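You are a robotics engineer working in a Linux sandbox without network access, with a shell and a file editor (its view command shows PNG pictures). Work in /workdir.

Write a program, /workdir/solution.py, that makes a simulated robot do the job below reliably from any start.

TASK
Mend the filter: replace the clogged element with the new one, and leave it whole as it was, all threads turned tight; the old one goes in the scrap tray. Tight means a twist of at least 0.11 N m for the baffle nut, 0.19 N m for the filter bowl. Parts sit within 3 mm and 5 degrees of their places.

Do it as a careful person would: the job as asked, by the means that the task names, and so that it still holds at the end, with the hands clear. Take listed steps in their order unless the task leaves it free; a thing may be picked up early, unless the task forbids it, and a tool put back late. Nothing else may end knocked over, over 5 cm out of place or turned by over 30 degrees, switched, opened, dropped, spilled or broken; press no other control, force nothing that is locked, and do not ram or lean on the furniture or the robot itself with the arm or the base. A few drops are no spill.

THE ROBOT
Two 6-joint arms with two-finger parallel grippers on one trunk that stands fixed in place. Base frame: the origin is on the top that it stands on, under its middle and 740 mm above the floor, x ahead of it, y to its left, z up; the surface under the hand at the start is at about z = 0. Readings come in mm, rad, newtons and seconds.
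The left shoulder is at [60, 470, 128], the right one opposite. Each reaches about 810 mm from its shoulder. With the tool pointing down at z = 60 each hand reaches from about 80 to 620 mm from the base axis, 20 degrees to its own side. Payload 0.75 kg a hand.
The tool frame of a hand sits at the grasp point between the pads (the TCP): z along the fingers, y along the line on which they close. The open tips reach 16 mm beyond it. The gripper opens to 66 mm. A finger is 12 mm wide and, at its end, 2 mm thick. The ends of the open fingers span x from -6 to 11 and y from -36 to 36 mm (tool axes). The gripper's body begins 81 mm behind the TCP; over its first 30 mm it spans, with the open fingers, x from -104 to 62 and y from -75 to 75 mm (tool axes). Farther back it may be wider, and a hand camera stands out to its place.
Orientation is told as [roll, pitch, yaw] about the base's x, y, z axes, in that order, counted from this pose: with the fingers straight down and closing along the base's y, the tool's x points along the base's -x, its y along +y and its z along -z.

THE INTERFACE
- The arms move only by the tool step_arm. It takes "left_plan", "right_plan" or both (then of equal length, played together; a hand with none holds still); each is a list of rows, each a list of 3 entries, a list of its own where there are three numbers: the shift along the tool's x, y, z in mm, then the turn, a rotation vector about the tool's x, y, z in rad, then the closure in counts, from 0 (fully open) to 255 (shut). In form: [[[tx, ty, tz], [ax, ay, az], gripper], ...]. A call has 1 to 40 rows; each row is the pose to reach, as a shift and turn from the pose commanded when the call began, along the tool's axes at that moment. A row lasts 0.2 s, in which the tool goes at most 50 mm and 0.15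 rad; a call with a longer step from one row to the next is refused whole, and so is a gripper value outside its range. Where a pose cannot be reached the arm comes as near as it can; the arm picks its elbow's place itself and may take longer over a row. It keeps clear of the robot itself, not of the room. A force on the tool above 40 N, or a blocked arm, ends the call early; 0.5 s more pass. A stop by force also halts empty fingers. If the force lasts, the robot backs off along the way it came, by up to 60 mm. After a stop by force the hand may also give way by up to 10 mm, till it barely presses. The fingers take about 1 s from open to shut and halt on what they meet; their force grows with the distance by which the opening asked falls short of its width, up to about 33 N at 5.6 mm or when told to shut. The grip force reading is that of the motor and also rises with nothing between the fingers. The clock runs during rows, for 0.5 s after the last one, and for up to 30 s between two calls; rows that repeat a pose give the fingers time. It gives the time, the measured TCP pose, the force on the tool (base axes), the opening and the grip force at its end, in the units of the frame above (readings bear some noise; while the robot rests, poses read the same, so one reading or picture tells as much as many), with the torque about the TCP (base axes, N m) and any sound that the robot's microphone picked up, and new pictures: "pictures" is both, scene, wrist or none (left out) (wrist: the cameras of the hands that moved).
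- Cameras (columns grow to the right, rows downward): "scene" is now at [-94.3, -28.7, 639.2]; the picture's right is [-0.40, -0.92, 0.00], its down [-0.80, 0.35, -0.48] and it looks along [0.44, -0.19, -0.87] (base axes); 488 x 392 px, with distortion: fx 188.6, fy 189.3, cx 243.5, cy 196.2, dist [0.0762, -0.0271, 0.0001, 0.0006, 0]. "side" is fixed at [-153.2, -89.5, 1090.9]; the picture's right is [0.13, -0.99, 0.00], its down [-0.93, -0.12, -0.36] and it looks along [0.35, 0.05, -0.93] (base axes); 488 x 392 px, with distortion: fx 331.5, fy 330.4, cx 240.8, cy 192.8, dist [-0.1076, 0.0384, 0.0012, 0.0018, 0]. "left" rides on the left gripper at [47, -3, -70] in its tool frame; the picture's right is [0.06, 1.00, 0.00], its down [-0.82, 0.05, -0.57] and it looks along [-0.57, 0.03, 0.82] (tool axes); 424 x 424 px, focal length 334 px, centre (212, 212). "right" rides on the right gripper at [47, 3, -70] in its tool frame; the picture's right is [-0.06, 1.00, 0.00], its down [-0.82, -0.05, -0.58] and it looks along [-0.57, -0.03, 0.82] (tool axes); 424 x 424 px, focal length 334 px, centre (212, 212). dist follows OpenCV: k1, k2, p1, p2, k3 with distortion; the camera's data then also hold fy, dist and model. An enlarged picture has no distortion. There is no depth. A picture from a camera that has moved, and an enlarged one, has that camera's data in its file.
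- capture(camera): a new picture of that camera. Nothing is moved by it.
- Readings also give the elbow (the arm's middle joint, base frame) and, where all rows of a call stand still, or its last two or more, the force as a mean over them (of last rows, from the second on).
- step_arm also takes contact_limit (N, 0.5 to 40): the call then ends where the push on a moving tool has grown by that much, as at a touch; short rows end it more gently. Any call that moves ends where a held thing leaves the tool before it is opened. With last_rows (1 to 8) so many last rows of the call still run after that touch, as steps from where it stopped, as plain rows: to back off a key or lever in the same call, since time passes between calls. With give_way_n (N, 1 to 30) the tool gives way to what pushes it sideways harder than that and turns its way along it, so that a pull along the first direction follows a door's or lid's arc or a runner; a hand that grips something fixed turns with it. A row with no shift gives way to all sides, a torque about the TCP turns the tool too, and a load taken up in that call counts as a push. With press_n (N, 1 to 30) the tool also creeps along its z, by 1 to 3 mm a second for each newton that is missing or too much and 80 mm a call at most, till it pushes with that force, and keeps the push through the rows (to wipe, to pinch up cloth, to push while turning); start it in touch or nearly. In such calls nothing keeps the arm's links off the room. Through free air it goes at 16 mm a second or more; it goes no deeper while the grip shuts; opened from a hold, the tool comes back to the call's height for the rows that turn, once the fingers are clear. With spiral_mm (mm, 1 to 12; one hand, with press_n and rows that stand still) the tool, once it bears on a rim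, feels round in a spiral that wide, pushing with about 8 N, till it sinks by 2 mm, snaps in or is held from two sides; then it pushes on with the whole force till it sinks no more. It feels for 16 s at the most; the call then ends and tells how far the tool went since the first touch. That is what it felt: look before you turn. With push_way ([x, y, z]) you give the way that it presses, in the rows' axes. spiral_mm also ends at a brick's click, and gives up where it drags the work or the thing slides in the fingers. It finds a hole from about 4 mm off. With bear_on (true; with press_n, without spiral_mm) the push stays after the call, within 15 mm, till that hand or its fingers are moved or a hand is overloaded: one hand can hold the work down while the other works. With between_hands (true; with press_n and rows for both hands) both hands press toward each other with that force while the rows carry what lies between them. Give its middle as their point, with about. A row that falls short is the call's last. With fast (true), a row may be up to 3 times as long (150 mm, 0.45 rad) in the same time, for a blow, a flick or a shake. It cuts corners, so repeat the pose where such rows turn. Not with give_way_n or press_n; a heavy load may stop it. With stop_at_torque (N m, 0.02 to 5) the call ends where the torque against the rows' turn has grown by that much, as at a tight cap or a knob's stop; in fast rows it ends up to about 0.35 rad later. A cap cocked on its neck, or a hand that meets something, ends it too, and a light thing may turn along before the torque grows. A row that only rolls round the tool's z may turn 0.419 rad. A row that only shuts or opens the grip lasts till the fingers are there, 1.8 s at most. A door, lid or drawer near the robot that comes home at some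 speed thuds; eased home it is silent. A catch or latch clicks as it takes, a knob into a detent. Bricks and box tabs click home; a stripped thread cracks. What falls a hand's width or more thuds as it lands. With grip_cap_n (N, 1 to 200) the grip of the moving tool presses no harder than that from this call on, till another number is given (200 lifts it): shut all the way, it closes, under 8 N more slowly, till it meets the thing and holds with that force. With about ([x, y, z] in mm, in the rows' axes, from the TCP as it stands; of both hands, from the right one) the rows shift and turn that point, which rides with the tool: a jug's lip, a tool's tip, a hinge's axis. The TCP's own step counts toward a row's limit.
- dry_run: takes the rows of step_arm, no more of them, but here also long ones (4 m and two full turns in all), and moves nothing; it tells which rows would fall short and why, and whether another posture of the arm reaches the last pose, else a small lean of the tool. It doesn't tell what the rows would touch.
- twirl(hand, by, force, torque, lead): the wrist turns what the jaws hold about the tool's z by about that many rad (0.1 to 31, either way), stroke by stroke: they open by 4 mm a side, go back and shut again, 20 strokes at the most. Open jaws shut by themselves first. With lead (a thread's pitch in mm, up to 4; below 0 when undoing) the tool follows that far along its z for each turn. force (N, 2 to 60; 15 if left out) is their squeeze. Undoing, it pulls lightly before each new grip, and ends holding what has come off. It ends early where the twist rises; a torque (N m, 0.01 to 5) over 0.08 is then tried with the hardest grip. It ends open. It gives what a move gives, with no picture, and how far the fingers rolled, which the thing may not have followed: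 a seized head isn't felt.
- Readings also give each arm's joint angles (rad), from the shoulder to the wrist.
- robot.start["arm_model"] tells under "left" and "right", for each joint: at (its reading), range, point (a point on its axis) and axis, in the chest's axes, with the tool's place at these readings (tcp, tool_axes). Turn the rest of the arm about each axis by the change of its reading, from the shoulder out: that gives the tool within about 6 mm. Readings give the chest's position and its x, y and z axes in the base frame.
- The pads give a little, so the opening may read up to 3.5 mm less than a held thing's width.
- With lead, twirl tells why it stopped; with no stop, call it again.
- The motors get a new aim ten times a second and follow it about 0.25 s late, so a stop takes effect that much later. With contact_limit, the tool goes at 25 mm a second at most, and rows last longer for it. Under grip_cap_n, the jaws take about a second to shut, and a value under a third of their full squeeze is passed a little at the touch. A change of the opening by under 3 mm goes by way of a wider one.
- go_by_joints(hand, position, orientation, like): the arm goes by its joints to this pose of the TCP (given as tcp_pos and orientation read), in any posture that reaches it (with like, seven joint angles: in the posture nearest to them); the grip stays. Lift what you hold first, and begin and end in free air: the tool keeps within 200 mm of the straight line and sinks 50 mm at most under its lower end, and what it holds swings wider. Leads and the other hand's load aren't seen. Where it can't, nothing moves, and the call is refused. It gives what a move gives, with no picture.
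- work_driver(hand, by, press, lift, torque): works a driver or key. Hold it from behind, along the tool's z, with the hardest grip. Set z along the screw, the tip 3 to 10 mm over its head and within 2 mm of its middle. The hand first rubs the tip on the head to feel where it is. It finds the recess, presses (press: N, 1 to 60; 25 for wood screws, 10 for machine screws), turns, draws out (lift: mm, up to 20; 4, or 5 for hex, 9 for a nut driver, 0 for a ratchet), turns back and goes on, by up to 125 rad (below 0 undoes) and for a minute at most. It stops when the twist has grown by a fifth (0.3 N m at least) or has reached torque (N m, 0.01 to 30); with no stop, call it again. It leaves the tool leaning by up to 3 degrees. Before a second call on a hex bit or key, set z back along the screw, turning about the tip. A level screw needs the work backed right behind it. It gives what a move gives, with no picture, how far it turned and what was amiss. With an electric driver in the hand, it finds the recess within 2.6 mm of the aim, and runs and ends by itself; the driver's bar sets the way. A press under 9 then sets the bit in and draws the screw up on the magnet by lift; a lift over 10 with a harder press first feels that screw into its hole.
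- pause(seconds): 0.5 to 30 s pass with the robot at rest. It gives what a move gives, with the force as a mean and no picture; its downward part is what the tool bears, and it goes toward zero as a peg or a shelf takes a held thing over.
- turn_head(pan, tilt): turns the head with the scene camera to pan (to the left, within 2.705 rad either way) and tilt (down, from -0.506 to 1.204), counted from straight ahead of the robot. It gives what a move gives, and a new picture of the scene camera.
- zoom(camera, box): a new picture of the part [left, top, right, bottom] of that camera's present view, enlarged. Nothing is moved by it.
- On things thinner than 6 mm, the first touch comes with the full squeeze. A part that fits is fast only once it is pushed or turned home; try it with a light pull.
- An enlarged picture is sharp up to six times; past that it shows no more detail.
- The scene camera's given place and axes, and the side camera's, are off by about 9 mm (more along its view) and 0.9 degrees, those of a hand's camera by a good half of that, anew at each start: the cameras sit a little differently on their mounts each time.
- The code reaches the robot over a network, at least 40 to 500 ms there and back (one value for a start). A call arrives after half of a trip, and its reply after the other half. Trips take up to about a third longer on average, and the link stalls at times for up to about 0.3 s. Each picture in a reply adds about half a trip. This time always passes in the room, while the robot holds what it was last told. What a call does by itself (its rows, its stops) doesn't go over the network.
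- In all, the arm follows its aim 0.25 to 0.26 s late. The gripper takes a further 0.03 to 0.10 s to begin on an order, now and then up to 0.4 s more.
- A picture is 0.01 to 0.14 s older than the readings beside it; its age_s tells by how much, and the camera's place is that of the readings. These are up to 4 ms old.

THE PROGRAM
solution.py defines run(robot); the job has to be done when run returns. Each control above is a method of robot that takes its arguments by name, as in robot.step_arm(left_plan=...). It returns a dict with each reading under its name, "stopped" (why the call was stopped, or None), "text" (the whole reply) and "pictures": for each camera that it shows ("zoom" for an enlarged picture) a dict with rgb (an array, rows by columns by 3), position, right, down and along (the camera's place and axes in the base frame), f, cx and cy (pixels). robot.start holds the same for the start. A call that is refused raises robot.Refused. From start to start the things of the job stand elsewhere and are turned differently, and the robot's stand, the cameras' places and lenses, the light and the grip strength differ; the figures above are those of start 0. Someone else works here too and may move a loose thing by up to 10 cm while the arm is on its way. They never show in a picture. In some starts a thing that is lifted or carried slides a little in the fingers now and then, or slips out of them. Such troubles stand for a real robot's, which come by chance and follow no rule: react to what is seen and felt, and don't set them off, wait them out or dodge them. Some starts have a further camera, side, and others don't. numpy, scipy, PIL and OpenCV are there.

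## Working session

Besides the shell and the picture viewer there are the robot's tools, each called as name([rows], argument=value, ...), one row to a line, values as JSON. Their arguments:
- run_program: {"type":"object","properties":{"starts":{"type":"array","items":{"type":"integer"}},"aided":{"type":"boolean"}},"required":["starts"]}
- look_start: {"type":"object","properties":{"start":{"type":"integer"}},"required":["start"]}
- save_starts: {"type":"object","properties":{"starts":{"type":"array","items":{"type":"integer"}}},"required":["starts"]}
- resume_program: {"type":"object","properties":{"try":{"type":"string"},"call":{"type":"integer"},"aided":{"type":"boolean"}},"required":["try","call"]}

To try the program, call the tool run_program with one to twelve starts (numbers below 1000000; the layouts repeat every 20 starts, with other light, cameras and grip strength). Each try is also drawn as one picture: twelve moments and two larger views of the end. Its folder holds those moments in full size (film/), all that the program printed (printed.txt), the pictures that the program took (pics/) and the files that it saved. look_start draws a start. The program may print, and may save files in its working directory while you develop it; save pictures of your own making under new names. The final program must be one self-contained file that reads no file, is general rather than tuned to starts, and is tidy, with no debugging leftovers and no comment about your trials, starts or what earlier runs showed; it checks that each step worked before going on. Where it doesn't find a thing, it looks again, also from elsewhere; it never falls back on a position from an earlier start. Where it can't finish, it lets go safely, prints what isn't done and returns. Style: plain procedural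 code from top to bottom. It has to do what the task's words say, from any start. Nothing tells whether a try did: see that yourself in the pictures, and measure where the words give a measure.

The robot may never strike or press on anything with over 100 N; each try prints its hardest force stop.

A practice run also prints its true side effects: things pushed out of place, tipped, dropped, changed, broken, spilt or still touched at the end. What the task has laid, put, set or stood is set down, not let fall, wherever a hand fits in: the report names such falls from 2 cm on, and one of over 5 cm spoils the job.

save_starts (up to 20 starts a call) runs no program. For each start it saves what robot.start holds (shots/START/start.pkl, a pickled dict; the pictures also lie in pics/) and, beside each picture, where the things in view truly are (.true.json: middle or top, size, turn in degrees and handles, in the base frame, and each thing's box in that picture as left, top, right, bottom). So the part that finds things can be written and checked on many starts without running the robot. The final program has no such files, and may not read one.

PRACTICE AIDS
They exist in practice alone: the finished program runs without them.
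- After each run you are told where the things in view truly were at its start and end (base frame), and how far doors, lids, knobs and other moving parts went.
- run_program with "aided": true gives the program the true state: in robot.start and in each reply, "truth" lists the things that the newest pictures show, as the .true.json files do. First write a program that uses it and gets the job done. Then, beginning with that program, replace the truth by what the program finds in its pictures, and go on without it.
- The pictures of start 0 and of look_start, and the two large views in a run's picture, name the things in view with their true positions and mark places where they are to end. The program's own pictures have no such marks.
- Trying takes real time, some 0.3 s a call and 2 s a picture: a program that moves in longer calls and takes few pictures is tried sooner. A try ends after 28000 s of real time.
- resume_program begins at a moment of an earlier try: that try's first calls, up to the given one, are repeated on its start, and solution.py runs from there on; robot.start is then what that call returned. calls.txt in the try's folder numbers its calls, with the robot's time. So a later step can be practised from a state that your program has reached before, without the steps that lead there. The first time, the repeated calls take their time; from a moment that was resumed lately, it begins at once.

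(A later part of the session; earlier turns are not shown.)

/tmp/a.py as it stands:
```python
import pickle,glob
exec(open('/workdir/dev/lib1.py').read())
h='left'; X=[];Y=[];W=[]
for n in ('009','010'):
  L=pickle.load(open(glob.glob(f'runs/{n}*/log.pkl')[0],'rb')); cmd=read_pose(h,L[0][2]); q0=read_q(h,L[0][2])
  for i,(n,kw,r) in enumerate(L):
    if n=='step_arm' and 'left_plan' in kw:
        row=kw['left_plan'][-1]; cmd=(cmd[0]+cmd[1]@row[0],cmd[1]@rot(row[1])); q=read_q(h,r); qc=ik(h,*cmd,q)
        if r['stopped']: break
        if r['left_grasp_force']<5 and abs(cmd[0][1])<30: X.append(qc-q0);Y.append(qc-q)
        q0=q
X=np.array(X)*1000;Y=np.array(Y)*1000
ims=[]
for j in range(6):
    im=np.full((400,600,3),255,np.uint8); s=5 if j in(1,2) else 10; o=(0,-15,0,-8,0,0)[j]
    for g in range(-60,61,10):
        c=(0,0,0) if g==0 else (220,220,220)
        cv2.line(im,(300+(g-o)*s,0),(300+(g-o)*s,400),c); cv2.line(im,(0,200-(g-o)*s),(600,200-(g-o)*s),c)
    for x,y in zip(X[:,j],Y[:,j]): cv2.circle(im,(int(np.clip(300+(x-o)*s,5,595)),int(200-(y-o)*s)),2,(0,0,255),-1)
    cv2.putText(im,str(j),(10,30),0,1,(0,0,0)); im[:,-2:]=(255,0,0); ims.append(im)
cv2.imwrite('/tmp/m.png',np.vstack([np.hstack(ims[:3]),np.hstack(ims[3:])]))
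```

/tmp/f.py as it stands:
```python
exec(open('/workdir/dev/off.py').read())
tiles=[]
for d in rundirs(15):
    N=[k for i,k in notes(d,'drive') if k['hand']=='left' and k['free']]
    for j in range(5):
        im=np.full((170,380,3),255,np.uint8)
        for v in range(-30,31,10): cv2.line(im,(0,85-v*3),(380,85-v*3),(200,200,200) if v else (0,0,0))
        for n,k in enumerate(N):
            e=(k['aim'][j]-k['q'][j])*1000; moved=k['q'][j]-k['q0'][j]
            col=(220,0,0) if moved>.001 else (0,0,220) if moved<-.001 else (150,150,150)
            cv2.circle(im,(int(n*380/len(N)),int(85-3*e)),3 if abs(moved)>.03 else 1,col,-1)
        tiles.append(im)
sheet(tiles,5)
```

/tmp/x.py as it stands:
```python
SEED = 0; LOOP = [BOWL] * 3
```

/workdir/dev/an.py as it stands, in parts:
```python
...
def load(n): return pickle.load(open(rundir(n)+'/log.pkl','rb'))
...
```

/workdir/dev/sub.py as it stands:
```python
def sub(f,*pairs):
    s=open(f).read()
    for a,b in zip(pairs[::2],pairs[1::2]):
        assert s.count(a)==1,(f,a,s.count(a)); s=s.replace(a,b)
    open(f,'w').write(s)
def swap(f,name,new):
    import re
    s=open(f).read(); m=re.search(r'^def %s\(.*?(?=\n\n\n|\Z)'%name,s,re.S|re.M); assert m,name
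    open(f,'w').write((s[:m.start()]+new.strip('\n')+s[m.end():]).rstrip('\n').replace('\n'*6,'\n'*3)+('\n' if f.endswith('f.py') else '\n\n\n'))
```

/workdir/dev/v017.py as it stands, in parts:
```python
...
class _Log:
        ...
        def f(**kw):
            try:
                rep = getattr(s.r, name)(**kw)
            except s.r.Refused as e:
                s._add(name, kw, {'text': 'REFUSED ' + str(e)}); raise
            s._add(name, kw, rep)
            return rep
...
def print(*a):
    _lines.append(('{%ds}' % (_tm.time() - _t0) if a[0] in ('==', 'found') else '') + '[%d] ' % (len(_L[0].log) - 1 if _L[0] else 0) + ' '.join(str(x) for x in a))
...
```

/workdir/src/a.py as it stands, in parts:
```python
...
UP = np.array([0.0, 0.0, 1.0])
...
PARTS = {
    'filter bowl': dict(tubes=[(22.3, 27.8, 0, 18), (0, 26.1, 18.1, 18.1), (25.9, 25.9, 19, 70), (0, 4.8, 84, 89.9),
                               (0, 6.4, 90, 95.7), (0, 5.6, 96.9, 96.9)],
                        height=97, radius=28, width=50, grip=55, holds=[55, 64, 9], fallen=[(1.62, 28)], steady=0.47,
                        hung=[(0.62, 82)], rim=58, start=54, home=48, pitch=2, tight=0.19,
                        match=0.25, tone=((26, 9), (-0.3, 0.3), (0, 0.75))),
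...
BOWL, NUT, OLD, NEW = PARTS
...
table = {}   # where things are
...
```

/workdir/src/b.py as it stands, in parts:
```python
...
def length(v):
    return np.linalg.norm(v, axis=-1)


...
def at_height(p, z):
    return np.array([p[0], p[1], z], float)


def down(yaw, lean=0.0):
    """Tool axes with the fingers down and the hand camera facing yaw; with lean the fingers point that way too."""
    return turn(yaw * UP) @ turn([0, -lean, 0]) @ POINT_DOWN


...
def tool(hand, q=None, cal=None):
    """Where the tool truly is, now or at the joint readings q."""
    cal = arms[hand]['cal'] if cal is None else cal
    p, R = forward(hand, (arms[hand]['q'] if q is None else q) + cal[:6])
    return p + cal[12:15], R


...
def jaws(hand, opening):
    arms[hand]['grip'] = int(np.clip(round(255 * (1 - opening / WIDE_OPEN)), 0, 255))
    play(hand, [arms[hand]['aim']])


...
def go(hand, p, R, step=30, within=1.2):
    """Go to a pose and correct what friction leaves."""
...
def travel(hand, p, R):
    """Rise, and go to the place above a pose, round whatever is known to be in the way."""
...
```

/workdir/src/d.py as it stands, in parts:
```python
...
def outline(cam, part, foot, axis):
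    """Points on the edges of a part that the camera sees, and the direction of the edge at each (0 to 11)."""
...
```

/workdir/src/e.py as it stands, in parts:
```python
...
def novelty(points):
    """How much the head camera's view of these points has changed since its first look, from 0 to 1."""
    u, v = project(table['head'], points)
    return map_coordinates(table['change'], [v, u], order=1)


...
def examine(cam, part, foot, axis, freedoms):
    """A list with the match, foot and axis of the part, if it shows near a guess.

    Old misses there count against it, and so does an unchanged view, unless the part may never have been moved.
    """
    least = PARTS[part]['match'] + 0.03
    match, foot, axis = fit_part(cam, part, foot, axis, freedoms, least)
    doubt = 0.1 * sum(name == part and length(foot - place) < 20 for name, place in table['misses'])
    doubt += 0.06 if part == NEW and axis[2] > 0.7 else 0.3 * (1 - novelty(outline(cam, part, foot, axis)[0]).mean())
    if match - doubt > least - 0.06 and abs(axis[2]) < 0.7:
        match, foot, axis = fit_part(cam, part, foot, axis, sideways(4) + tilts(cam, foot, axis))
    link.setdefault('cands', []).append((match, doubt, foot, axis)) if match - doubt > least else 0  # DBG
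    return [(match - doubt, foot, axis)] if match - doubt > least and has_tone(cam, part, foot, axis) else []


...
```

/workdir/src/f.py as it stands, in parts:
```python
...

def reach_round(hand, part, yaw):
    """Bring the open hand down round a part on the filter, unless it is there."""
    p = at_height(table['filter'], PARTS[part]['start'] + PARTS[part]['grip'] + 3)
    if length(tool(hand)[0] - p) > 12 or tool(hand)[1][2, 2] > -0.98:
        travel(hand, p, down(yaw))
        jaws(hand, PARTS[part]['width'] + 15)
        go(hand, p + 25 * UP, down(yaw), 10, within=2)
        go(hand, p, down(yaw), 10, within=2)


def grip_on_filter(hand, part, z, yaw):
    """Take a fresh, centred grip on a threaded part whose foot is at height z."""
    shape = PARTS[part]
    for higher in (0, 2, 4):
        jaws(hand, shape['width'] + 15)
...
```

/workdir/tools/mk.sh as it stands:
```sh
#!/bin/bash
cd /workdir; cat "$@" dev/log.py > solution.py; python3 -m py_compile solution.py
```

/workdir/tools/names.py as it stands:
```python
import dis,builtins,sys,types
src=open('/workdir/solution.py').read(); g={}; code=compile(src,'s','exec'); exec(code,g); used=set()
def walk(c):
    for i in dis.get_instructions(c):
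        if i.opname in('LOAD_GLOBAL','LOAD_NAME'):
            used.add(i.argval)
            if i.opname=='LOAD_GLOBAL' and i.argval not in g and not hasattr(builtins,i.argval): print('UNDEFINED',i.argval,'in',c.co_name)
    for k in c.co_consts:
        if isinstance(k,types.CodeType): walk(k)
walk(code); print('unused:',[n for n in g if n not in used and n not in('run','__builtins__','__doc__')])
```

```bash
cd /workdir && cat src/a.py src/b.py
```

```text
"""Mend the air filter: bowl off, nut off, clogged element to the scrap tray, new element in, nut and bowl on.

Lengths are in mm, angles in rad. The head camera maps the table. Each arm then calibrates itself and its
camera on the filter's base plate, so that cameras and fingers agree on all places. Parts are found, on the
table and in the fingers, by fitting their outlines.
"""
from itertools import chain, product

import cv2
import numpy as np
from scipy.ndimage import distance_transform_edt, map_coordinates
from scipy.optimize import least_squares
from scipy.spatial.transform import Rotation

# The robot
SIDE = {'left': -1.0, 'right': 1.0}
UP = np.array([0.0, 0.0, 1.0])
POINT_DOWN = np.diag([-1.0, 1.0, -1.0])
UPPER_ARM, FOREARM, HAND_LENGTH, WIDE_OPEN = np.array([59.55, 0.0, 300.0]), 300.0, 199.8, 65.7
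# The trunk's pieces, as two ends and a radius.
TRUNK = (((0, 0, 0), (0, 0, 55), 56), ((0, 0, 0), (0, 0, 135), 42), ((0, 0, 135), (-110, 0, 450), 28))
# How far a joint's aim must lie from where the joint is to stop, when it turns back and when it turns forth.
FRICTION_LEAD = np.array([[-2, -14, -7, -2, -3, -2], [2, 6, 5, 2, 3, 2]]) / 1000
# Spread of what is calibrated: six joint offsets, the camera's shift and turn, the plate's shift and turn.
CALIBRATION_SPREAD = np.array([.015, .015, .015, .05, .05, .05, 3, 3, 7, .006, .006, .006, 15, 15, 1.5, .03])

# The filter
SCREWS = np.array([[a * 43.3, b * 56.3, 9.0] for a in (-1, 1) for b in (-1, 1)])
KNOB = np.array([0.0, 0.0, 141.0])
FILTER_BOXES = ((50, 65, 9), (31, 31, 48), (12, 48, 40), (20, 20, 58), (5, 5, 106))   # half sizes and height
TRAY_BOX, TRAY_FLOOR, PLATE_TOP = (65, 50, 30), 4, 8
# tubes: a part's pieces, as inner radius, outer radius and two heights over its foot; a clear wall has one radius.
# grip: the TCP's height over its foot.  holds: how far from its foot it may be taken when it lies, best first.
# fallen: its tilt and its foot's height in the ways that it can lie.  steady: the tilt from which it rights itself.
# hung: the same for the way in which it can hang askew on the filter.
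# rim, start, home: its foot's height when it misses its seat, when it rests on it, and when it is screwed down.
# tight: the least torque asked, in N m.  match: the least match of its outline that counts as seen.
# tone: the ring (radius, height) on which its colour is read, and the ranges of its warmth and lightness.
ELEMENT = dict(tubes=[(8.6, 14, 0, 35.7)], height=36, radius=14, width=28, grip=25, holds=[23],
               fallen=[(1.571, 14)], steady=0.55, rim=66, start=58, home=58, match=0.37)
PARTS = {
    'filter bowl': dict(tubes=[(22.3, 27.8, 0, 18), (0, 26.1, 18.1, 18.1), (25.9, 25.9, 19, 70), (0, 4.8, 84, 89.9),
                               (0, 6.4, 90, 95.7), (0, 5.6, 96.9, 96.9)],
                        height=97, radius=28, width=50, grip=55, holds=[55, 64, 9], fallen=[(1.62, 28)], steady=0.47,
                        hung=[(0.62, 82)], rim=58, start=54, home=48, pitch=2, tight=0.19,
                        match=0.25, tone=((26, 9), (-0.3, 0.3), (0, 0.75))),
    'baffle nut': dict(tubes=[(3.4, 11.7, 1, 16.8), (0, 17.6, 0, 1.2), (0, 3.4, -0.1, -0.1)],
                       height=17, radius=18, width=25, grip=22, holds=[11], fallen=[(1.9, 16.6), (np.pi, 17)],
                       steady=0.75, rim=106, start=100, home=94, pitch=1, tight=0.11,
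                       match=0.37, tone=((8, 12), (-0.3, 0.3), (0, 0.72))),
    'clogged element': dict(ELEMENT, tone=((11.3, 34), (0.3, 3), (0, 1))),
    'new element': dict(ELEMENT, tone=((11.3, 34), (-0.3, 0.3), (0.75, 3))),
}
BOWL, NUT, OLD, NEW = PARTS

# The map of the table
MAP_MIDDLE, MAP_HALF, CELL = np.array([200.0, 0.0, 0.0]), 560, 4
MAP = MAP_MIDDLE + np.stack(np.meshgrid(*[np.arange(-MAP_HALF, MAP_HALF + 1, CELL)] * 2, 0, indexing='ij'), -1)[:, :, 0]

CLEAR = 178       # the TCP's height at which the fingers pass over the filter
STROKE = 2.8      # how far the wrist rolls between two grips
JAMMED = 0.6      # the twist in N m that ends an undoing stroke, before the fingers skid
MOST_LEAN = 0.65  # how far the hand may lean when it sets a part down
SURE = 0.2        # how far a match must pass the least one to end a search

link = {}    # the robot and its latest reply
arms = {}    # per hand: joint angles and aims, calibration, what it holds
table = {}   # where things are


class Mishap(Exception):
    """A step went wrong and may be tried again."""


# ---------------------------------------------------------------- geometry

def turn(vector):
    return cv2.Rodrigues(np.asarray(vector, float))[0]


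def turn_vector(R):
    return Rotation.from_matrix(R).as_rotvec()


def flat(angle):
    return np.array([np.cos(angle), np.sin(angle), 0.0])


def length(v):
    return np.linalg.norm(v, axis=-1)


def unit(v):
    return v / (length(v)[..., None] + 1e-9)


def at_height(p, z):
    return np.array([p[0], p[1], z], float)


def down(yaw, lean=0.0):
    """Tool axes with the fingers down and the hand camera facing yaw; with lean the fingers point that way too."""
    return turn(yaw * UP) @ turn([0, -lean, 0]) @ POINT_DOWN


def ways_up(R):
    """The steps that gain 1 mm of height: straight up, and back along the fingers."""
    return UP, R[:, 2] / R[2, 2]


def shoulder(hand):
    return np.array([60.0, -470 * SIDE[hand], 128.0])


def heading(hand, p):
    d = p - shoulder(hand)
    return np.arctan2(d[1], d[0])


def reach(hand, p):
    return length((p - shoulder(hand))[..., :2])


def forward(hand, q):
    """The tool's place and axes at joint angles q."""
    upper = turn(q[0] * UP) @ turn([0, q[1], 0])
    fore = upper @ turn([0, q[2], 0])
    R = fore @ turn(q[3] * UP) @ turn([0, q[4], 0]) @ turn(q[5] * UP)
    return shoulder(hand) + upper @ UPPER_ARM + FOREARM * fore[:, 2] + HAND_LENGTH * R[:, 2], R


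def inverse(hand, p, R):
    """The joint angles for a tool pose; the arm is stretched toward a pose that is too far."""
    x, y, z = wrist = p - HAND_LENGTH * R[:, 2] - shoulder(hand)
    upper, crook = length(UPPER_ARM), np.arctan2(UPPER_ARM[0], UPPER_ARM[2])
    bend = np.arccos(np.clip((wrist @ wrist - upper ** 2 - FOREARM ** 2) / (2 * upper * FOREARM), -1, 0.997))
    waist = np.arctan2(y, x)
    lift = np.arctan2(np.hypot(x, y), z) - np.arctan2(FOREARM * np.sin(bend), upper + FOREARM * np.cos(bend))
    fore = turn(waist * UP) @ turn([0, lift + bend, 0])
    return np.r_[waist, lift - crook, bend + crook, Rotation.from_matrix(fore.T @ R).as_euler('ZYZ')]


def tool(hand, q=None, cal=None):
    """Where the tool truly is, now or at the joint readings q."""
    cal = arms[hand]['cal'] if cal is None else cal
    p, R = forward(hand, (arms[hand]['q'] if q is None else q) + cal[:6])
    return p + cal[12:15], R


def joints_for(hand, p, R):
    """The joint readings at which the tool truly has this pose."""
    cal = arms[hand]['cal']
    return inverse(hand, p - cal[12:15], R) - cal[:6]


# ---------------------------------------------------------------- moving

def take_reply(reply):
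    link['reply'] = reply
    for hand in SIDE:
        R = Rotation.from_euler('xyz', reading(hand, 'orientation')).as_matrix() @ POINT_DOWN
        arms[hand]['q'] = inverse(hand, np.array(reading(hand, 'tcp_pos')), R)
    dbg_reply(reply)  # DBG


def reading(hand, name):
    return link['reply'][hand + '_' + name]


def bears(hand, force=7):
    """Whether the hand or its load rests on something, with more than this force in N."""
    return reading(hand, 'contact_force')[2] > force


def connect(robot):
    link['robot'] = robot
    table.clear()
    for hand in SIDE:
        arms[hand] = dict(cal=np.zeros(16), lead=FRICTION_LEAD.copy(), grip=0, part=None)
    take_reply(robot.pause(seconds=0.5))
    for arm in arms.values():
        arm.update(aim=arm['q'].copy(), aim_known=False)


def restate_aim(hand):
    """Rows count from the commanded pose, which a stop leaves unknown: command it outright, in free air."""
    arm = arms[hand]
    if not arm['aim_known']:
        p, R = forward(hand, arm['q'])
        angles = Rotation.from_matrix(R @ POINT_DOWN).as_euler('xyz')
        arm.update(aim=arm['q'].copy(), aim_known=True)
        take_reply(link['robot'].go_by_joints(hand=hand, position=p.tolist(), orientation=angles.tolist(),
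                                              like=list(reading(hand, 'joint angles'))))
        print('restate', hand, (arm['q'] - arm['aim']) * 1000)  # DBG


def play(hand, aims, **options):
    """Send joint aims to an arm. Tells whether it stopped on torque; other stops and a lost part are mishaps."""
    arm, path = arms[hand], []
    for before, aim in zip([arm['aim']] + aims, aims):
        (p0, R0), (p1, R1) = forward(hand, before), forward(hand, aim)
        rows = 1 + int(max(length(p1 - p0) / 44, length(turn_vector(R1 @ R0.T)) / 0.14))
        path += list(np.linspace(before, aim, rows + 1)[1:])
    stopped, cut_short = None, False
    while path and not cut_short:
        start, axes = forward(hand, arm['aim'])
        poses = [forward(hand, aim) for aim in path[:40]]
        plan = [[(axes.T @ (p - start)).tolist(), turn_vector(axes.T @ R).tolist(), arm['grip']] for p, R in poses]
        take_reply(link['robot'].step_arm(**{hand + '_plan': plan}, **options))
        stopped = link['reply']['stopped']
        cut_short = bool(stopped) or 'out of reach' in link['reply']['text']
        arm['aim'] = (arm['q'] if cut_short else path[:40][-1]).copy()
        arm['aim_known'] &= not cut_short
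        path = path[40:]
    part = arm['part']
    if part and reading(hand, 'opening') < 9:
        arm['part'] = None
        if length((tool(hand)[0] - table['filter'])[:2]) < 30:
            table['parts'][part] = (at_height(table['filter'], PARTS[part]['start']), UP)
        raise Mishap(f'the {part} slipped out of the fingers at {tool(hand)[0].round()}')
    if stopped and 'torque' not in stopped:
        raise Mishap(stopped)
    return bool(stopped)


def jaws(hand, opening):
    arms[hand]['grip'] = int(np.clip(round(255 * (1 - opening / WIDE_OPEN)), 0, 255))
    play(hand, [arms[hand]['aim']])


def nudge(hand, joints, by):
    """Shift the aims of some joints and leave the others as they are."""
    aim = arms[hand]['aim'].copy()
    aim[joints] += by
    play(hand, [aim, aim])


def route(hand, p, R, step, bow):
    """The poses on the way to a pose; the way is straight but for the bow, by which its middle is shifted."""
    start, first = tool(hand)[0], arms[hand]['q']
    change = joints_for(hand, p, R) - first
    rows = 1 + int(max((length(p - start) + 2 * length(bow)) / step, np.abs(change).max() / 0.125))
    for share in np.arange(1, rows + 1) / rows:
        place = start + (p - start) * share + bow * np.sin(np.pi * share)
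        swung, axes = tool(hand, first + change * share)   # the wrist's joints turn evenly
        yield place, turn((heading(hand, place) - heading(hand, swung)) * UP) @ axes


def move(hand, p, R, step=30, free=True, bow=0 * UP, **options):
    """Go to a pose, leading each joint by its friction. Moves in free air refine the leads."""
    arm = arms[hand]
    first = arm['q']  # DBG
    lead, goal, way, aims = arm['lead'], arm['q'], np.zeros(6), []
    for pose in route(hand, p, R, step, bow):
        q = joints_for(hand, *pose)
        turns = np.abs(q - goal) > 0.0015
        way, goal = np.where(turns, np.sign(q - goal), way), np.where(turns, q, goal)
        aims.append(goal + lead.mean(0) + way * (lead[1] - lead[0]) / 2)
    stopped = play(hand, aims + aims[-1:], **options)
    link['robot'].note('drive', hand=hand, q0=first, goal=goal, way=way, aim=arm['aim'], q=arm['q'], free=free, n=len(aims))  # DBG
    if free and arm['aim_known'] and not bears(hand):
        short = np.clip(goal - arm['q'], -0.01, 0.01)
        lead += short * np.where(way == [[-1], [1]], 0.4, [0.25, 0, 0, 0.3, 0.25, 0.3])
    return stopped


def go(hand, p, R, step=30, within=1.2):
    """Go to a pose and correct what friction leaves."""
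    for _ in range(5):
        restate_aim(hand)
        move(hand, p, R, step)
        at, axes = tool(hand)
        if bears(hand, 15) or max(length((at - p) * [1, 1, 0.7]), length(turn_vector(R @ axes.T)) / 0.015) < within:
            break
    if bears(hand) or length(at - p) > 2 * within: print('go: off', hand, at - p, within, bears(hand))  # DBG
    if length(at - p) > 4 * within:
        raise Mishap(f'the {hand} hand did not get to its place')


def centre(hand, point, target):
    """Bring a point that rides with the tool over a target, by the wrist alone: its steps are the finest."""
    for _ in range(10):
        poses = [tool(hand, arms[hand]['q'] + d) for d in (0, 0.001 * np.eye(6)[3], 0.001 * np.eye(6)[4])]
        at, *shifted = [(p + R @ point)[:2] for p, R in poses]
        if length(target[:2] - at) < 0.4:
            break
        by = 0.001 * np.linalg.solve((shifted - at).T, target[:2] - at)
        nudge(hand, [3, 4], np.clip(0.8 * by, -0.01, 0.01))
    print('centre', _, target[:2] - at)  # DBG


def touch_down(hand):
    """Sink by the shoulder alone, which keeps the way straight, until the load bears on something."""
    step = 1.6 / reach(hand, tool(hand)[0])
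    for _ in range(20):
        z = tool(hand)[0][2]
        nudge(hand, 1, step)
        if bears(hand) and tool(hand)[0][2] > z - 0.7:
            return


def ease(hand):
    """Stop pressing."""
    arm = arms[hand]
    play(hand, [arm['q'] + arm['lead'].mean(0)])


def rise(hand):
    """Go up into free air, straight or else back along the fingers. Fingers shut on no known load open first."""
    if arms[hand]['grip'] == 255 and not arms[hand]['part']:
        jaws(hand, WIDE_OPEN)
    for way in ways_up(tool(hand)[1]):
        p, R = tool(hand)
        if p[2] < safe_height(hand) - 6:
            move(hand, p + (safe_height(hand) - p[2]) * way, R, 10, free=False)
    restate_aim(hand)


def safe_height(hand):
    """The TCP's height for travelling; the bowl needs more room, for it may slide far down."""
    return CLEAR + 34 * (arms[hand]['part'] == BOWL)


def travel(hand, p, R):
    """Rise, and go to the place above a pose, round whatever is known to be in the way."""
    park('left' if hand == 'right' else 'right')
    rise(hand)
    above = at_height(p, max(p[2], safe_height(hand)))
    if 'clutter' in table and length(above - tool(hand)[0]) > 120:
        move(hand, above, R, bow=best_bow(hand, above, R))
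    go(hand, above, R, within=4)


def come_near(hand, p, R):
    """Travel to where the fingers point at a pose, so that the hand camera sees the place."""
    travel(hand, p + (safe_height(hand) - p[2]) * ways_up(R)[1], R)


def park(hand):
    """Take a hand out of the way and out of the head camera's view."""
    home = np.array([260.0, -430 * SIDE[hand], 315.0])
    if length(tool(hand)[0] - home) > 50:
        rise(hand)
        ahead = heading(hand, tool(hand)[0])
        move(hand, at_height(shoulder(hand), 315) + min(reach(hand, tool(hand)[0]), 300) * flat(ahead), down(ahead))
        move(hand, home, down(heading(hand, home)))
```

```bash
cd /workdir && cat dev/back.py; cat tools/final.sh tools/build.sh; cat dev/sub.py; ls runs | tail -12
```

```text
def run(robot):
    connect(robot); survey(); calibrate('right'); calibrate('left'); map_table()
    for part, ups in ((BOWL, (55, 60, 65, 60)), (NUT, (2,)), (OLD, (20, 35))):
        attempt(take, part)
        for k, up in enumerate(ups):
            hand = holder(part)
            if not hand: break
            try:
                p, R = tool(hand)
                if length((p - table['filter'])[:2]) > 12:
                    yaw = stroke_yaws(hand, part)[1] if abs(load_lean(hand)) < 0.15 else heading(hand, table['filter'])
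                    travel(hand, *carrying(hand, table['filter'], yaw)); look_at_load(hand)
                    go(hand, *carrying(hand, at_height(table['filter'] + 5 * flat(2 * k), PARTS[part]['start'] + up + 5), yaw), 10, within=3)
                else:
                    move(hand, p + up * UP, R, 10, free=False)
                    if part == BOWL: move(hand, p + up * UP + 5 * flat(2 * k), R, 10, free=False)
                arms[hand]['part'] = None; jaws(hand, WIDE_OPEN); rise(hand)
                table['parts'][part] = (at_height(table['filter'], PARTS[part]['start']), UP)
                print('DROP', part, tr(part))
            except Mishap as m:
                print('Mishap', m)
            attempt(take, part)
        if not attempt(scrap if part == OLD else lay_aside, part):
            return print('FAILED', part)
    print('done')
#!/bin/bash
cd /workdir; cat src/*.py | grep -v '# DBG' > solution.py; python tools/names.py; awk 'length>120' solution.py; wc -l solution.py
#!/bin/bash
cd /workdir; tools/mk.sh src/*.py dev/dbg.py "$@"
python tools/names.py
def sub(f,*pairs):
    s=open(f).read()
    for a,b in zip(pairs[::2],pairs[1::2]):
        assert s.count(a)==1,(f,a,s.count(a)); s=s.replace(a,b)
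    open(f,'w').write(s)
def swap(f,name,new):
    import re
    s=open(f).read(); m=re.search(r'^def %s\(.*?(?=\n\n\n|\Z)'%name,s,re.S|re.M); assert m,name
    open(f,'w').write((s[:m.start()]+new.strip('\n')+s[m.end():]).rstrip('\n').replace('\n'*6,'\n'*3)+('\n' if f.endswith('f.py') else '\n\n\n'))
040_start473
040_start476
040_start479
040_start521
041_start218
041_start462
041_start473
041_start476
041_start479
041_start485
041_start490
041_start521
```

```bash
cd /workdir && cp -r src keep/src041 && python - <<'EOF'
import sys; sys.path.insert(0,'dev')
from sub import sub, swap
swap('src/f.py','reach_round','''
def reach_round(hand, part, yaw):
    """Bring the open hand down round a part on the filter, unless it is there."""
    p = at_height(table['filter'], PARTS[part]['start'] + PARTS[part]['grip'] + 3)
    if length(tool(hand)[0] - p) > 12 or tool(hand)[1][2, 2] > -0.98:
        travel(hand, p, down(yaw))
        jaws(hand, PARTS[part]['width'] + 15)
        try:
            go(hand, p + 25 * UP, down(yaw), 10, within=2)
            go(hand, p, down(yaw), 10, within=2)
        except Mishap:
            table['parts'][part] = None   # it may hang askew in the fingers' way, so it has to be looked for
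            raise
''')
sub('src/e.py',
"""    doubt += 0.06 if part == NEW and axis[2] > 0.7 else 0.3 * (1 - novelty(outline(cam, part, foot, axis)[0]).mean())
""",
"""    as_at_first = axis[2] > 0.99 and (part == NEW or foot[2] > 40)
    doubt += 0.06 if as_at_first else 0.3 * (1 - novelty(outline(cam, part, foot, axis)[0]).mean())
""",
"unless the part may never have been moved.","unless the part may stand as it did at first.")
EOF
tools/build.sh dev/back.py; awk 'length>120' src/*.py | grep -v DBG
```

```text
unused: []
```

run_program(starts=[521,490,462,218,476,524,527,533], aided=true)

```text
start 521: the program ran to its end; ended at 714 s after 386 calls; force stops 0; side effects: none; picture: runs/042_start521/film.png
truly, at the start (base frame, mm): new element middle [120.0, 47.0, 18.0], turned -176.0 degrees; baffle nut middle [214.0, 0.0, 102.0], turned -90.0 degrees; filter bowl middle [214.0, 0.0, 97.0], turned -90.0 degrees; clogged element middle [214.0, 0.0, 76.0], turned -90.0 degrees; scrap tray top [202.0, -191.0, 4.0], turned -102.0 degrees; leaflet middle [454.0, 4.0, 133.0], turned -92.0 degrees; scrap tray middle [202.0, -191.0, 15.0], turned -102.0 degrees
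truly, at the end (base frame, mm): new element middle [120.0, 47.0, 18.0], turned -176.0 degrees; baffle nut middle [79.0, 174.0, 9.0], turned 120.0 degrees; filter bowl middle [219.0, 173.0, 49.0], turned 124.0 degrees; clogged element middle [212.0, -183.0, 18.0], turned -28.0 degrees; scrap tray top [202.0, -191.0, 4.0], turned -102.0 degrees; leaflet holder middle [529.0, 540.0, 107.0], turned -90.0 degrees; scrap tray middle [202.0, -191.0, 15.0], turned -102.0 degrees
[386] done

start 490: the program ran to its end; ended at 939 s after 438 calls; force stops 0; side effects: none; picture: runs/042_start490/film.png
truly, at the start (base frame, mm): new element middle [98.0, -11.0, 18.0], turned -76.0 degrees; baffle nut middle [214.0, 50.0, 102.0], turned -90.0 degrees; filter bowl middle [214.0, 50.0, 97.0], turned -90.0 degrees; clogged element middle [214.0, 50.0, 76.0], turned -90.0 degrees; scrap tray top [214.0, -124.0, 4.0], turned -122.0 degrees; scrap tray middle [214.0, -124.0, 15.0], turned -122.0 degrees; leaflet middle [476.0, 144.0, 133.0], turned -102.0 degrees
truly, at the end (base frame, mm): new element middle [98.0, -11.0, 18.0], turned -76.0 degrees; baffle nut middle [211.0, 226.0, 9.0], turned 144.0 degrees; filter bowl middle [368.0, -175.0, 49.0], turned 8.0 degrees; clogged element middle [214.0, -123.0, 22.0], turned -158.0 degrees; scrap tray top [214.0, -124.0, 4.0], turned -122.0 degrees; leaflet holder middle [529.0, 590.0, 107.0], turned -90.0 degrees; leaflet middle [476.0, 144.0, 133.0], turned -102.0 degrees; scrap tray middle [214.0, -124.0, 15.0], turned -122.0 degrees
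[438] done

start 462: the program ran to its end; ended at 671 s after 375 calls; force stops 0; side effects: none; picture: runs/042_start462/film.png
truly, at the start (base frame, mm): new element middle [282.0, 200.0, 18.0], turned 68.0 degrees; baffle nut middle [314.0, 0.0, 102.0], turned -90.0 degrees; filter bowl middle [314.0, 0.0, 97.0], turned -90.0 degrees; clogged element middle [314.0, 0.0, 76.0], turned -90.0 degrees; scrap tray top [199.0, -111.0, 4.0], turned -84.0 degrees; scrap tray middle [199.0, -111.0, 15.0], turned -84.0 degrees; leaflet middle [502.0, 47.0, 133.0], turned -96.0 degrees
truly, at the end (base frame, mm): new element middle [282.0, 200.0, 18.0], turned 68.0 degrees; baffle nut middle [147.0, 194.0, 9.0], turned 139.0 degrees; filter bowl middle [156.0, 57.0, 49.0], turned 29.0 degrees; clogged element middle [199.0, -112.0, 22.0], turned -84.0 degrees; scrap tray top [199.0, -111.0, 4.0], turned -84.0 degrees; scrap tray middle [199.0, -111.0, 15.0], turned -84.0 degrees
[375] done

start 218: the program ran to its end; ended at 798 s after 382 calls; force stops 0; side effects: none; picture: runs/042_start218/film.png
truly, at the start (base frame, mm): new element middle [225.0, 200.0, 18.0], turned -154.0 degrees; baffle nut middle [264.0, 100.0, 102.0], turned -90.0 degrees; filter bowl middle [264.0, 100.0, 97.0], turned -90.0 degrees; clogged element middle [264.0, 100.0, 76.0], turned -90.0 degrees; scrap tray top [137.0, -101.0, 4.0], turned -118.0 degrees; leaflet middle [456.0, 30.0, 133.0], turned -87.0 degrees; scrap tray middle [137.0, -101.0, 15.0], turned -118.0 degrees
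truly, at the end (base frame, mm): new element middle [225.0, 200.0, 18.0], turned -154.0 degrees; baffle nut middle [288.0, 334.0, 9.0], turned 162.0 degrees; filter bowl middle [96.0, 129.0, 49.0], turned 130.0 degrees; clogged element middle [137.0, -102.0, 22.0], turned -27.0 degrees; scrap tray top [137.0, -101.0, 4.0], turned -117.0 degrees; leaflet holder middle [579.0, 640.0, 107.0], turned -90.0 degrees
[382] done

start 476: the program ran to its end; ended at 864 s after 385 calls; force stops 0; side effects: none; picture: runs/042_start476/film.png
truly, at the start (base frame, mm): new element middle [140.0, 172.0, 18.0], turned 130.0 degrees; baffle nut middle [264.0, 100.0, 102.0], turned -90.0 degrees; filter bowl middle [264.0, 100.0, 97.0], turned -90.0 degrees; clogged element middle [264.0, 100.0, 76.0], turned -90.0 degrees; scrap tray top [251.0, -140.0, 4.0], turned -69.0 degrees; scrap tray middle [251.0, -140.0, 15.0], turned -69.0 degrees; leaflet middle [532.0, 125.0, 133.0], turned -93.0 degrees
truly, at the end (base frame, mm): new element middle [140.0, 172.0, 18.0], turned 130.0 degrees; baffle nut middle [8.0, 164.0, 9.0], turned 74.0 degrees; filter bowl middle [267.0, 274.0, 49.0], turned 132.0 degrees; clogged element middle [249.0, -141.0, 22.0], turned -124.0 degrees; scrap tray top [251.0, -139.0, 4.0], turned -69.0 degrees; scrap tray middle [251.0, -139.0, 15.0], turned -69.0 degrees; leaflet holder middle [579.0, 640.0, 107.0], turned -90.0 degrees
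[385] done

start 524: the program ran to its end; ended at 991 s after 448 calls; force stops 0; side effects: none; picture: runs/042_start524/film.png
truly, at the start (base frame, mm): new element middle [243.0, 206.0, 18.0], turned 44.0 degrees; baffle nut middle [164.0, 0.0, 102.0], turned -90.0 degrees; filter bowl middle [164.0, 0.0, 97.0], turned -90.0 degrees; clogged element middle [164.0, 0.0, 76.0], turned -90.0 degrees; scrap tray top [189.0, -168.0, 4.0], turned -62.0 degrees; leaflet middle [435.0, -88.0, 133.0], turned -103.0 degrees; scrap tray middle [189.0, -168.0, 15.0], turned -62.0 degrees
truly, at the end (base frame, mm): new element middle [243.0, 206.0, 18.0], turned 44.0 degrees; baffle nut middle [307.0, -410.0, 9.0], turned -56.0 degrees; filter bowl middle [12.0, -159.0, 49.0], turned -9.0 degrees; clogged element middle [195.0, -167.0, 22.0], turned -123.0 degrees; scrap tray top [190.0, -167.0, 4.0], turned -62.0 degrees; leaflet holder middle [479.0, 540.0, 107.0], turned -90.0 degrees; scrap tray middle [190.0, -167.0, 15.0], turned -62.0 degrees; leaflet middle [435.0, -88.0, 133.0], turned -103.0 degrees
[448] done

start 527: the program ran to its end; ended at 738 s after 381 calls; force stops 0; side effects: none; picture: runs/042_start527/film.png
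truly, at the start (base frame, mm): new element middle [215.0, 288.0, 18.0], turned 112.0 degrees; baffle nut middle [214.0, 50.0, 102.0], turned -90.0 degrees; filter bowl middle [214.0, 50.0, 97.0], turned -90.0 degrees; clogged element middle [214.0, 50.0, 76.0], turned -90.0 degrees; scrap tray top [216.0, -198.0, 4.0], turned -91.0 degrees; leaflet middle [412.0, 125.0, 133.0], turned -94.0 degrees; scrap tray middle [216.0, -198.0, 15.0], turned -91.0 degrees
truly, at the end (base frame, mm): new element middle [215.0, 288.0, 18.0], turned 112.0 degrees; baffle nut middle [155.0, 199.0, 9.0], turned 175.0 degrees; filter bowl middle [55.0, 157.0, 49.0], turned -115.0 degrees; clogged element middle [216.0, -203.0, 22.0], turned -141.0 degrees; scrap tray top [216.0, -198.0, 4.0], turned -91.0 degrees; leaflet holder middle [529.0, 590.0, 107.0], turned -90.0 degrees; scrap tray middle [216.0, -198.0, 15.0], turned -91.0 degrees; leaflet middle [412.0, 125.0, 133.0], turned -94.0 degrees
[381] done

start 533: the program ran to its end; ended at 798 s after 392 calls; force stops 0; side effects: none; picture: runs/042_start533/film.png
truly, at the start (base frame, mm): new element middle [184.0, 29.0, 18.0], turned -113.0 degrees; baffle nut middle [164.0, -50.0, 102.0], turned -90.0 degrees; filter bowl middle [164.0, -50.0, 97.0], turned -90.0 degrees; clogged element middle [164.0, -50.0, 76.0], turned -90.0 degrees; scrap tray top [155.0, -203.0, 4.0], turned -83.0 degrees; leaflet holder middle [479.0, 490.0, 107.0], turned -90.0 degrees; scrap tray middle [155.0, -203.0, 15.0], turned -83.0 degrees; leaflet middle [373.0, 49.0, 133.0], turned -101.0 degrees
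truly, at the end (base frame, mm): new element middle [184.0, 29.0, 18.0], turned -113.0 degrees; baffle nut middle [-9.0, -222.0, 9.0], turned 40.0 degrees; filter bowl middle [321.0, -282.0, 49.0], turned 71.0 degrees; clogged element middle [157.0, -207.0, 22.0], turned -100.0 degrees; scrap tray top [155.0, -203.0, 4.0], turned -83.0 degrees; leaflet holder middle [479.0, 490.0, 107.0], turned -90.0 degrees; scrap tray middle [155.0, -203.0, 15.0], turned -83.0 degrees
[392] done
```

```bash
cd /workdir; for d in runs/042_start*; do echo "## $d"; grep -E "Mishap|found|DROP filter" $d/out.txt | cut -c1-150 | head -24; done
```

```text
## runs/042_start218
[110] DROP filter bowl ([264.0, 100.0], -37.0, 0, 54.0)
[123] DROP filter bowl ([264.0, 100.0], -21.0, 0, 54.0)
[133] Mishap the filter bowl slipped out of the fingers at [245. 100. 177.]
[147] DROP filter bowl ([264.0, 100.0], 5.0, 0, 54.0)
[344] Mishap: the left hand cannot reach into the scrap tray.
## runs/042_start462
[118] DROP filter bowl ([314.0, 0.0], -52.0, 0, 54.0)
[131] DROP filter bowl ([314.0, 0.0], -69.0, 0, 54.0)
[143] DROP filter bowl ([314.0, 0.0], -84.0, 0, 54.0)
[156] DROP filter bowl ([314.0, 0.0], -104.0, 0, 54.0)
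## runs/042_start476
[111] DROP filter bowl ([264.0, 100.0], -51.0, 0, 54.0)
[124] DROP filter bowl ([264.0, 100.0], -75.0, 0, 54.0)
[136] DROP filter bowl ([264.0, 100.0], -46.0, 0, 54.0)
[148] DROP filter bowl ([264.0, 100.0], -34.0, 0, 54.0)
[351] Mishap: the left hand cannot reach into the scrap tray.
## runs/042_start490
[116] DROP filter bowl ([214.0, 50.0], 115.0, 0, 54.0)
[129] DROP filter bowl ([214.0, 50.0], 128.0, 0, 54.0)
[143] Mishap the filter bowl slipped out of the fingers at [204.  43. 177.]
[159] DROP filter bowl ([237.0, 39.0], 116.0, 38, 61.0)
[164] Mishap: the filter bowl is no longer at [206.  42.  53.].
{675s}[198] found filter bowl ['0.30', '0.29', '0.26'] err [ 0.7  1.1 -1.3] tilt 38
[400] Mishap: the left hand cannot reach into the scrap tray.
## runs/042_start521
[111] DROP filter bowl ([214.0, 0.0], -50.0, 0, 54.0)
[125] DROP filter bowl ([214.0, 0.0], -65.0, 0, 54.0)
[137] DROP filter bowl ([214.0, 0.0], -84.0, 0, 54.0)
[150] DROP filter bowl ([214.0, 0.0], -35.0, 0, 54.0)
[330] Mishap: the clogged element slipped out of the fingers at [104. -29.  56.].
{723s}[354] found clogged element ['0.68', '0.67', '0.67'] err [-3.3 -0.3  0.2] tilt 90
## runs/042_start524
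[125] DROP filter bowl ([164.0, 0.0], 117.0, 0, 54.0)
[137] DROP filter bowl ([164.0, 0.0], 118.0, 0, 54.0)
[150] DROP filter bowl ([148.0, -21.0], 123.0, 39, 62.0)
[155] Mishap: the filter bowl is no longer at [168. -14.  53.].
{661s}[191] found filter bowl ['0.43', '0.31', '0.29'] err [ 2.3  0.9 -1.3] tilt 39
[207] DROP filter bowl ([164.0, 0.0], -59.0, 0, 54.0)
[416] Mishap: the left hand cannot reach into the scrap tray.
## runs/042_start527
[110] DROP filter bowl ([214.0, 50.0], -58.0, 0, 54.0)
[130] DROP filter bowl ([214.0, 50.0], 114.0, 0, 54.0)
[142] DROP filter bowl ([214.0, 50.0], 115.0, 0, 54.0)
[154] DROP filter bowl ([214.0, 50.0], 116.0, 0, 54.0)
[347] Mishap: the left hand cannot reach into the scrap tray.
## runs/042_start533
[108] DROP filter bowl ([164.0, -50.0], -35.0, 0, 54.0)
[120] DROP filter bowl ([164.0, -50.0], -46.0, 0, 54.0)
[132] DROP filter bowl ([151.0, -66.0], -44.0, 32, 64.0)
[137] Mishap: the filter bowl is no longer at [162. -59.  53.].
{558s}[171] found filter bowl ['0.43', '0.30', '0.26'] err [-2.   1.1 -0.7] tilt 32
[186] DROP filter bowl ([164.0, -50.0], 99.0, 0, 54.0)
```

```bash
cd /workdir && grep -E "Mishap|found|DROP|==" runs/041_start521/out.txt | cut -c1-150 | head -30; cat dev/dbg.py
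```

```text
{66s}[57] == take ('filter bowl',) 91.7
[112] DROP filter bowl ([214.0, 0.0], -42.0, 0, 54.0)
{159s}[112] == take ('filter bowl',) 221.2
[125] DROP filter bowl ([214.0, 0.0], -46.0, 0, 54.0)
{173s}[125] == take ('filter bowl',) 241.5
[137] DROP filter bowl ([194.0, -11.0], -61.0, 35, 65.0)
{185s}[137] == take ('filter bowl',) 257.4
[140] Mishap: the left hand did not get to its place.
{189s}[140] == take ('filter bowl',) 261.4
[144] Mishap: the left hand did not get to its place.
{196s}[144] == take ('filter bowl',) 267.8
[148] Mishap: the left hand did not get to its place.
{201s}[148] == lay_aside ('filter bowl',) 274.0
[152] Mishap: the left hand did not get to its place.
{207s}[152] == lay_aside ('filter bowl',) 280.1
[156] Mishap: the left hand did not get to its place.
{214s}[156] == lay_aside ('filter bowl',) 286.4
[160] Mishap: the left hand did not get to its place.
RESUME = None
def dbg_reply(r):
    extra = [l[:150] for l in r['text'].split('\n') if not l.startswith(('left_', 'right_', 't:', 'chest', 'head pan', 'left joints', 'right joints', 'stops so far'))]
    if extra and 'torque grew' not in extra[0]: print('   >>', extra)
def truth(r=None):
    out = {}
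    for name, kw, d in link['robot'].log:
        out.update({t['name']: t for t in d.get('truth', []) if 'centre' in t})
        if 'F0' not in link and BOWL in out: link['F0'] = np.array(out[BOWL]['centre']) * [1, 1, 0]
    return out
def tr(name):
    t = truth().get(name)
    return (t['centre'][:2], t['yaw'], t['tilt'], t['foot_top_z'][0]) if t else ''
def err(part, foot, axis):
    t = truth().get(part)
    return 'err %s tilt %d' % ((foot + axis * PARTS[part]['height'] / 2 - table['filter'] + link['F0'] - t['centre']).round(1), t['tilt']) if t else ''
def show(h, tag='', name=None):
    r = link['reply']; p, R = tool(h)
    print(tag, 'p', (p - table['filter']).round(1), 'Fz', r[h + '_contact_force'][2], 'Tz', r[h + '_ft_torque'][2], 'op', r[h + '_opening'], r[h + '_grasp_force'], tr(name) if tag.startswith('seat') else '')
def dbg_state(name, arguments):
    import copy; link['step'] = name
    truth(); link['robot'].note('state', step=(name, arguments), arms=copy.deepcopy(arms), table=copy.deepcopy({k: v for k, v in table.items()}), F0=link.get('F0'))
def dbg_resume(steps):
    if not RESUME: return steps
    import pickle, zlib, base64
    st = pickle.loads(zlib.decompress(base64.b64decode(RESUME))); arms.update(st['arms']); table.update(st['table'])
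    if st['F0'] is not None: link['F0'] = st['F0']
    while (steps[0][1].__name__, tuple(steps[0][2:])) != st['step']: steps.pop(0)
    return steps
BREAKAWAY = False
def dbg_breakaway(hand, part, first):
    if not BREAKAWAY: return
    y0 = tr(part)
    grip_on_filter(hand, part, PARTS[part]['home'], first - 1)
    tw = []
    for k in range(8): nudge(hand, 5, -0.012); tw.append((reading(hand, 'ft_torque')[2], tr(part)[1]))
    for k in range(7): nudge(hand, 5, -0.1); tw.append((reading(hand, 'ft_torque')[2], tr(part)[1]))
    print('breakaway', y0[1], tw)
    nudge(hand, 5, 0.35); tighten(hand, part)
```

```bash
cd /workdir && ls tools; cat tools/resume* 2>/dev/null; grep -l RESUME tools/* dev/*.py
```

```text
brief.sh
build.sh
calls.py
final.sh
joints.py
margins.py
mk.sh
mont.py
names.py
out.sh
seg.sh
sh.py
dev/dbg.py
dev/v015.py
dev/v016.py
dev/v017.py
```

```bash
cd /workdir && cat dev/log.py | head -70; ls dev | tr '\n' ' '; grep -n "RESUME" -r dev/*.py | grep -v "^dev/v0" | cut -c1-120
```

```text
# ---- development logging wrapper ----
import pickle as _pk, traceback as _tb, builtins as _bi
class _Log:
    def __init__(s, robot):
        s.r = robot; s.start = robot.start; s.Refused = robot.Refused; s.log = []
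        s._add('start', {}, robot.start)
    def _add(s, name, kw, rep):
        d = {k: v for k, v in rep.items() if k != 'pictures'}
        d['pictures'] = {c: {k: v for k, v in p.items() if k != 'rgb'} for c, p in rep.get('pictures', {}).items()}
        s.log.append((name, kw, d))
    def note(s, tag, **kw):
        s.log[-1][2].setdefault('notes', []).append((tag, kw))
    def __getattr__(s, name):
        def f(**kw):
            try:
                rep = getattr(s.r, name)(**kw)
            except s.r.Refused as e:
                s._add(name, kw, {'text': 'REFUSED ' + str(e)}); raise
            s._add(name, kw, rep)
            return rep
        return f
import time as _tm
_t0 = _tm.time()
_lines = []
_L = [None]
def print(*a):
    _lines.append(('{%ds}' % (_tm.time() - _t0) if a[0] in ('==', 'found') else '') + '[%d] ' % (len(_L[0].log) - 1 if _L[0] else 0) + ' '.join(str(x) for x in a))
_run = run
def run(robot):
    import numpy
    numpy.set_printoptions(precision=2, suppress=True, linewidth=160)
    L = _L[0] = _Log(robot)
    try:
        _run(L)
    except Exception:
        print(_tb.format_exc())
    _pk.dump(L.log, open('log.pkl', 'wb'))
    open('out.txt', 'w').write('\n'.join(_lines) + '\n')
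    _bi.print(('\n'.join(_lines[-1:]))[-120:])
an.py back.py base0.py calrep.py calset.pkl dbg.py drop.py e1.py e2.py e3.py e4.py e4lib.py e5.py e6.py kin.py lib1.py log.py loop.py off.py replay.py sub.py v015.py v016.py v017.py vis0.py vis1.py dev/dbg.py:1:RESUME = None
dev/dbg.py:24:    if not RESUME: return steps
dev/dbg.py:26:    st = pickle.loads(zlib.decompress(base64.b64decode(RESUME))); arms.update(st['arms']); table.update(st
```

```bash
cd /workdir && cat > tools/resume.py <<'EOF'
import sys, pickle, zlib, base64
log = pickle.load(open('runs/%s/log.pkl' % sys.argv[1], 'rb'))
st = [kw for tag, kw in log[int(sys.argv[2])][2]['notes'] if tag == 'state'][0]
if len(sys.argv) > 3: st['step'] = (sys.argv[3], st['step'][1])
open('/tmp/x.py', 'w').write('RESUME = %r\n' % base64.b64encode(zlib.compress(pickle.dumps(st))).decode())
print(st['step'])
EOF
python tools/resume.py 041_start521 137 lay_aside; ls -la /tmp/x.py; tools/build.sh /tmp/x.py; sed -n 135,140p runs/041_start521/calls.txt | cut -c1-120
```

```text
('lay_aside', ('filter bowl',))
-rw-r--r-- 1 agent agent 409396 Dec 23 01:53 /tmp/x.py
unused: []
135 255.4 s step_arm
136 256.4 s step_arm
137 257.4 s step_arm
138 259.0 s step_arm
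139 259.8 s step_arm
140 261.4 s step_arm
```

resume_program(try="041_start521", call=137, aided=true)

```text
start 521: the program ran to its end; ended at 1337 s after 490 calls; force stops 1, the hardest at 47 N; side effects: none; picture: runs/043_start521/film.png
truly, at the start (base frame, mm): new element middle [120.0, 47.0, 18.0], turned -176.0 degrees; baffle nut middle [214.0, 0.0, 102.0], turned -90.0 degrees; filter bowl middle [214.0, 0.0, 97.0], turned -90.0 degrees; clogged element middle [214.0, 0.0, 76.0], turned -90.0 degrees; scrap tray top [202.0, -191.0, 4.0], turned -102.0 degrees; leaflet middle [454.0, 4.0, 133.0], turned -92.0 degrees; scrap tray middle [202.0, -191.0, 15.0], turned -102.0 degrees
truly, at the end (base frame, mm): new element middle [214.0, -1.0, 76.0], turned 173.0 degrees; baffle nut middle [214.0, 0.0, 102.0], turned 106.0 degrees; filter bowl middle [214.0, 0.0, 97.0], turned -76.0 degrees; clogged element middle [204.0, -197.0, 22.0], turned -103.0 degrees; scrap tray top [202.0, -191.0, 4.0], turned -102.0 degrees; leaflet holder middle [529.0, 540.0, 107.0], turned -90.0 degrees; scrap tray middle [202.0, -191.0, 15.0], turned -102.0 degrees
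[490] The filter is mended.
```

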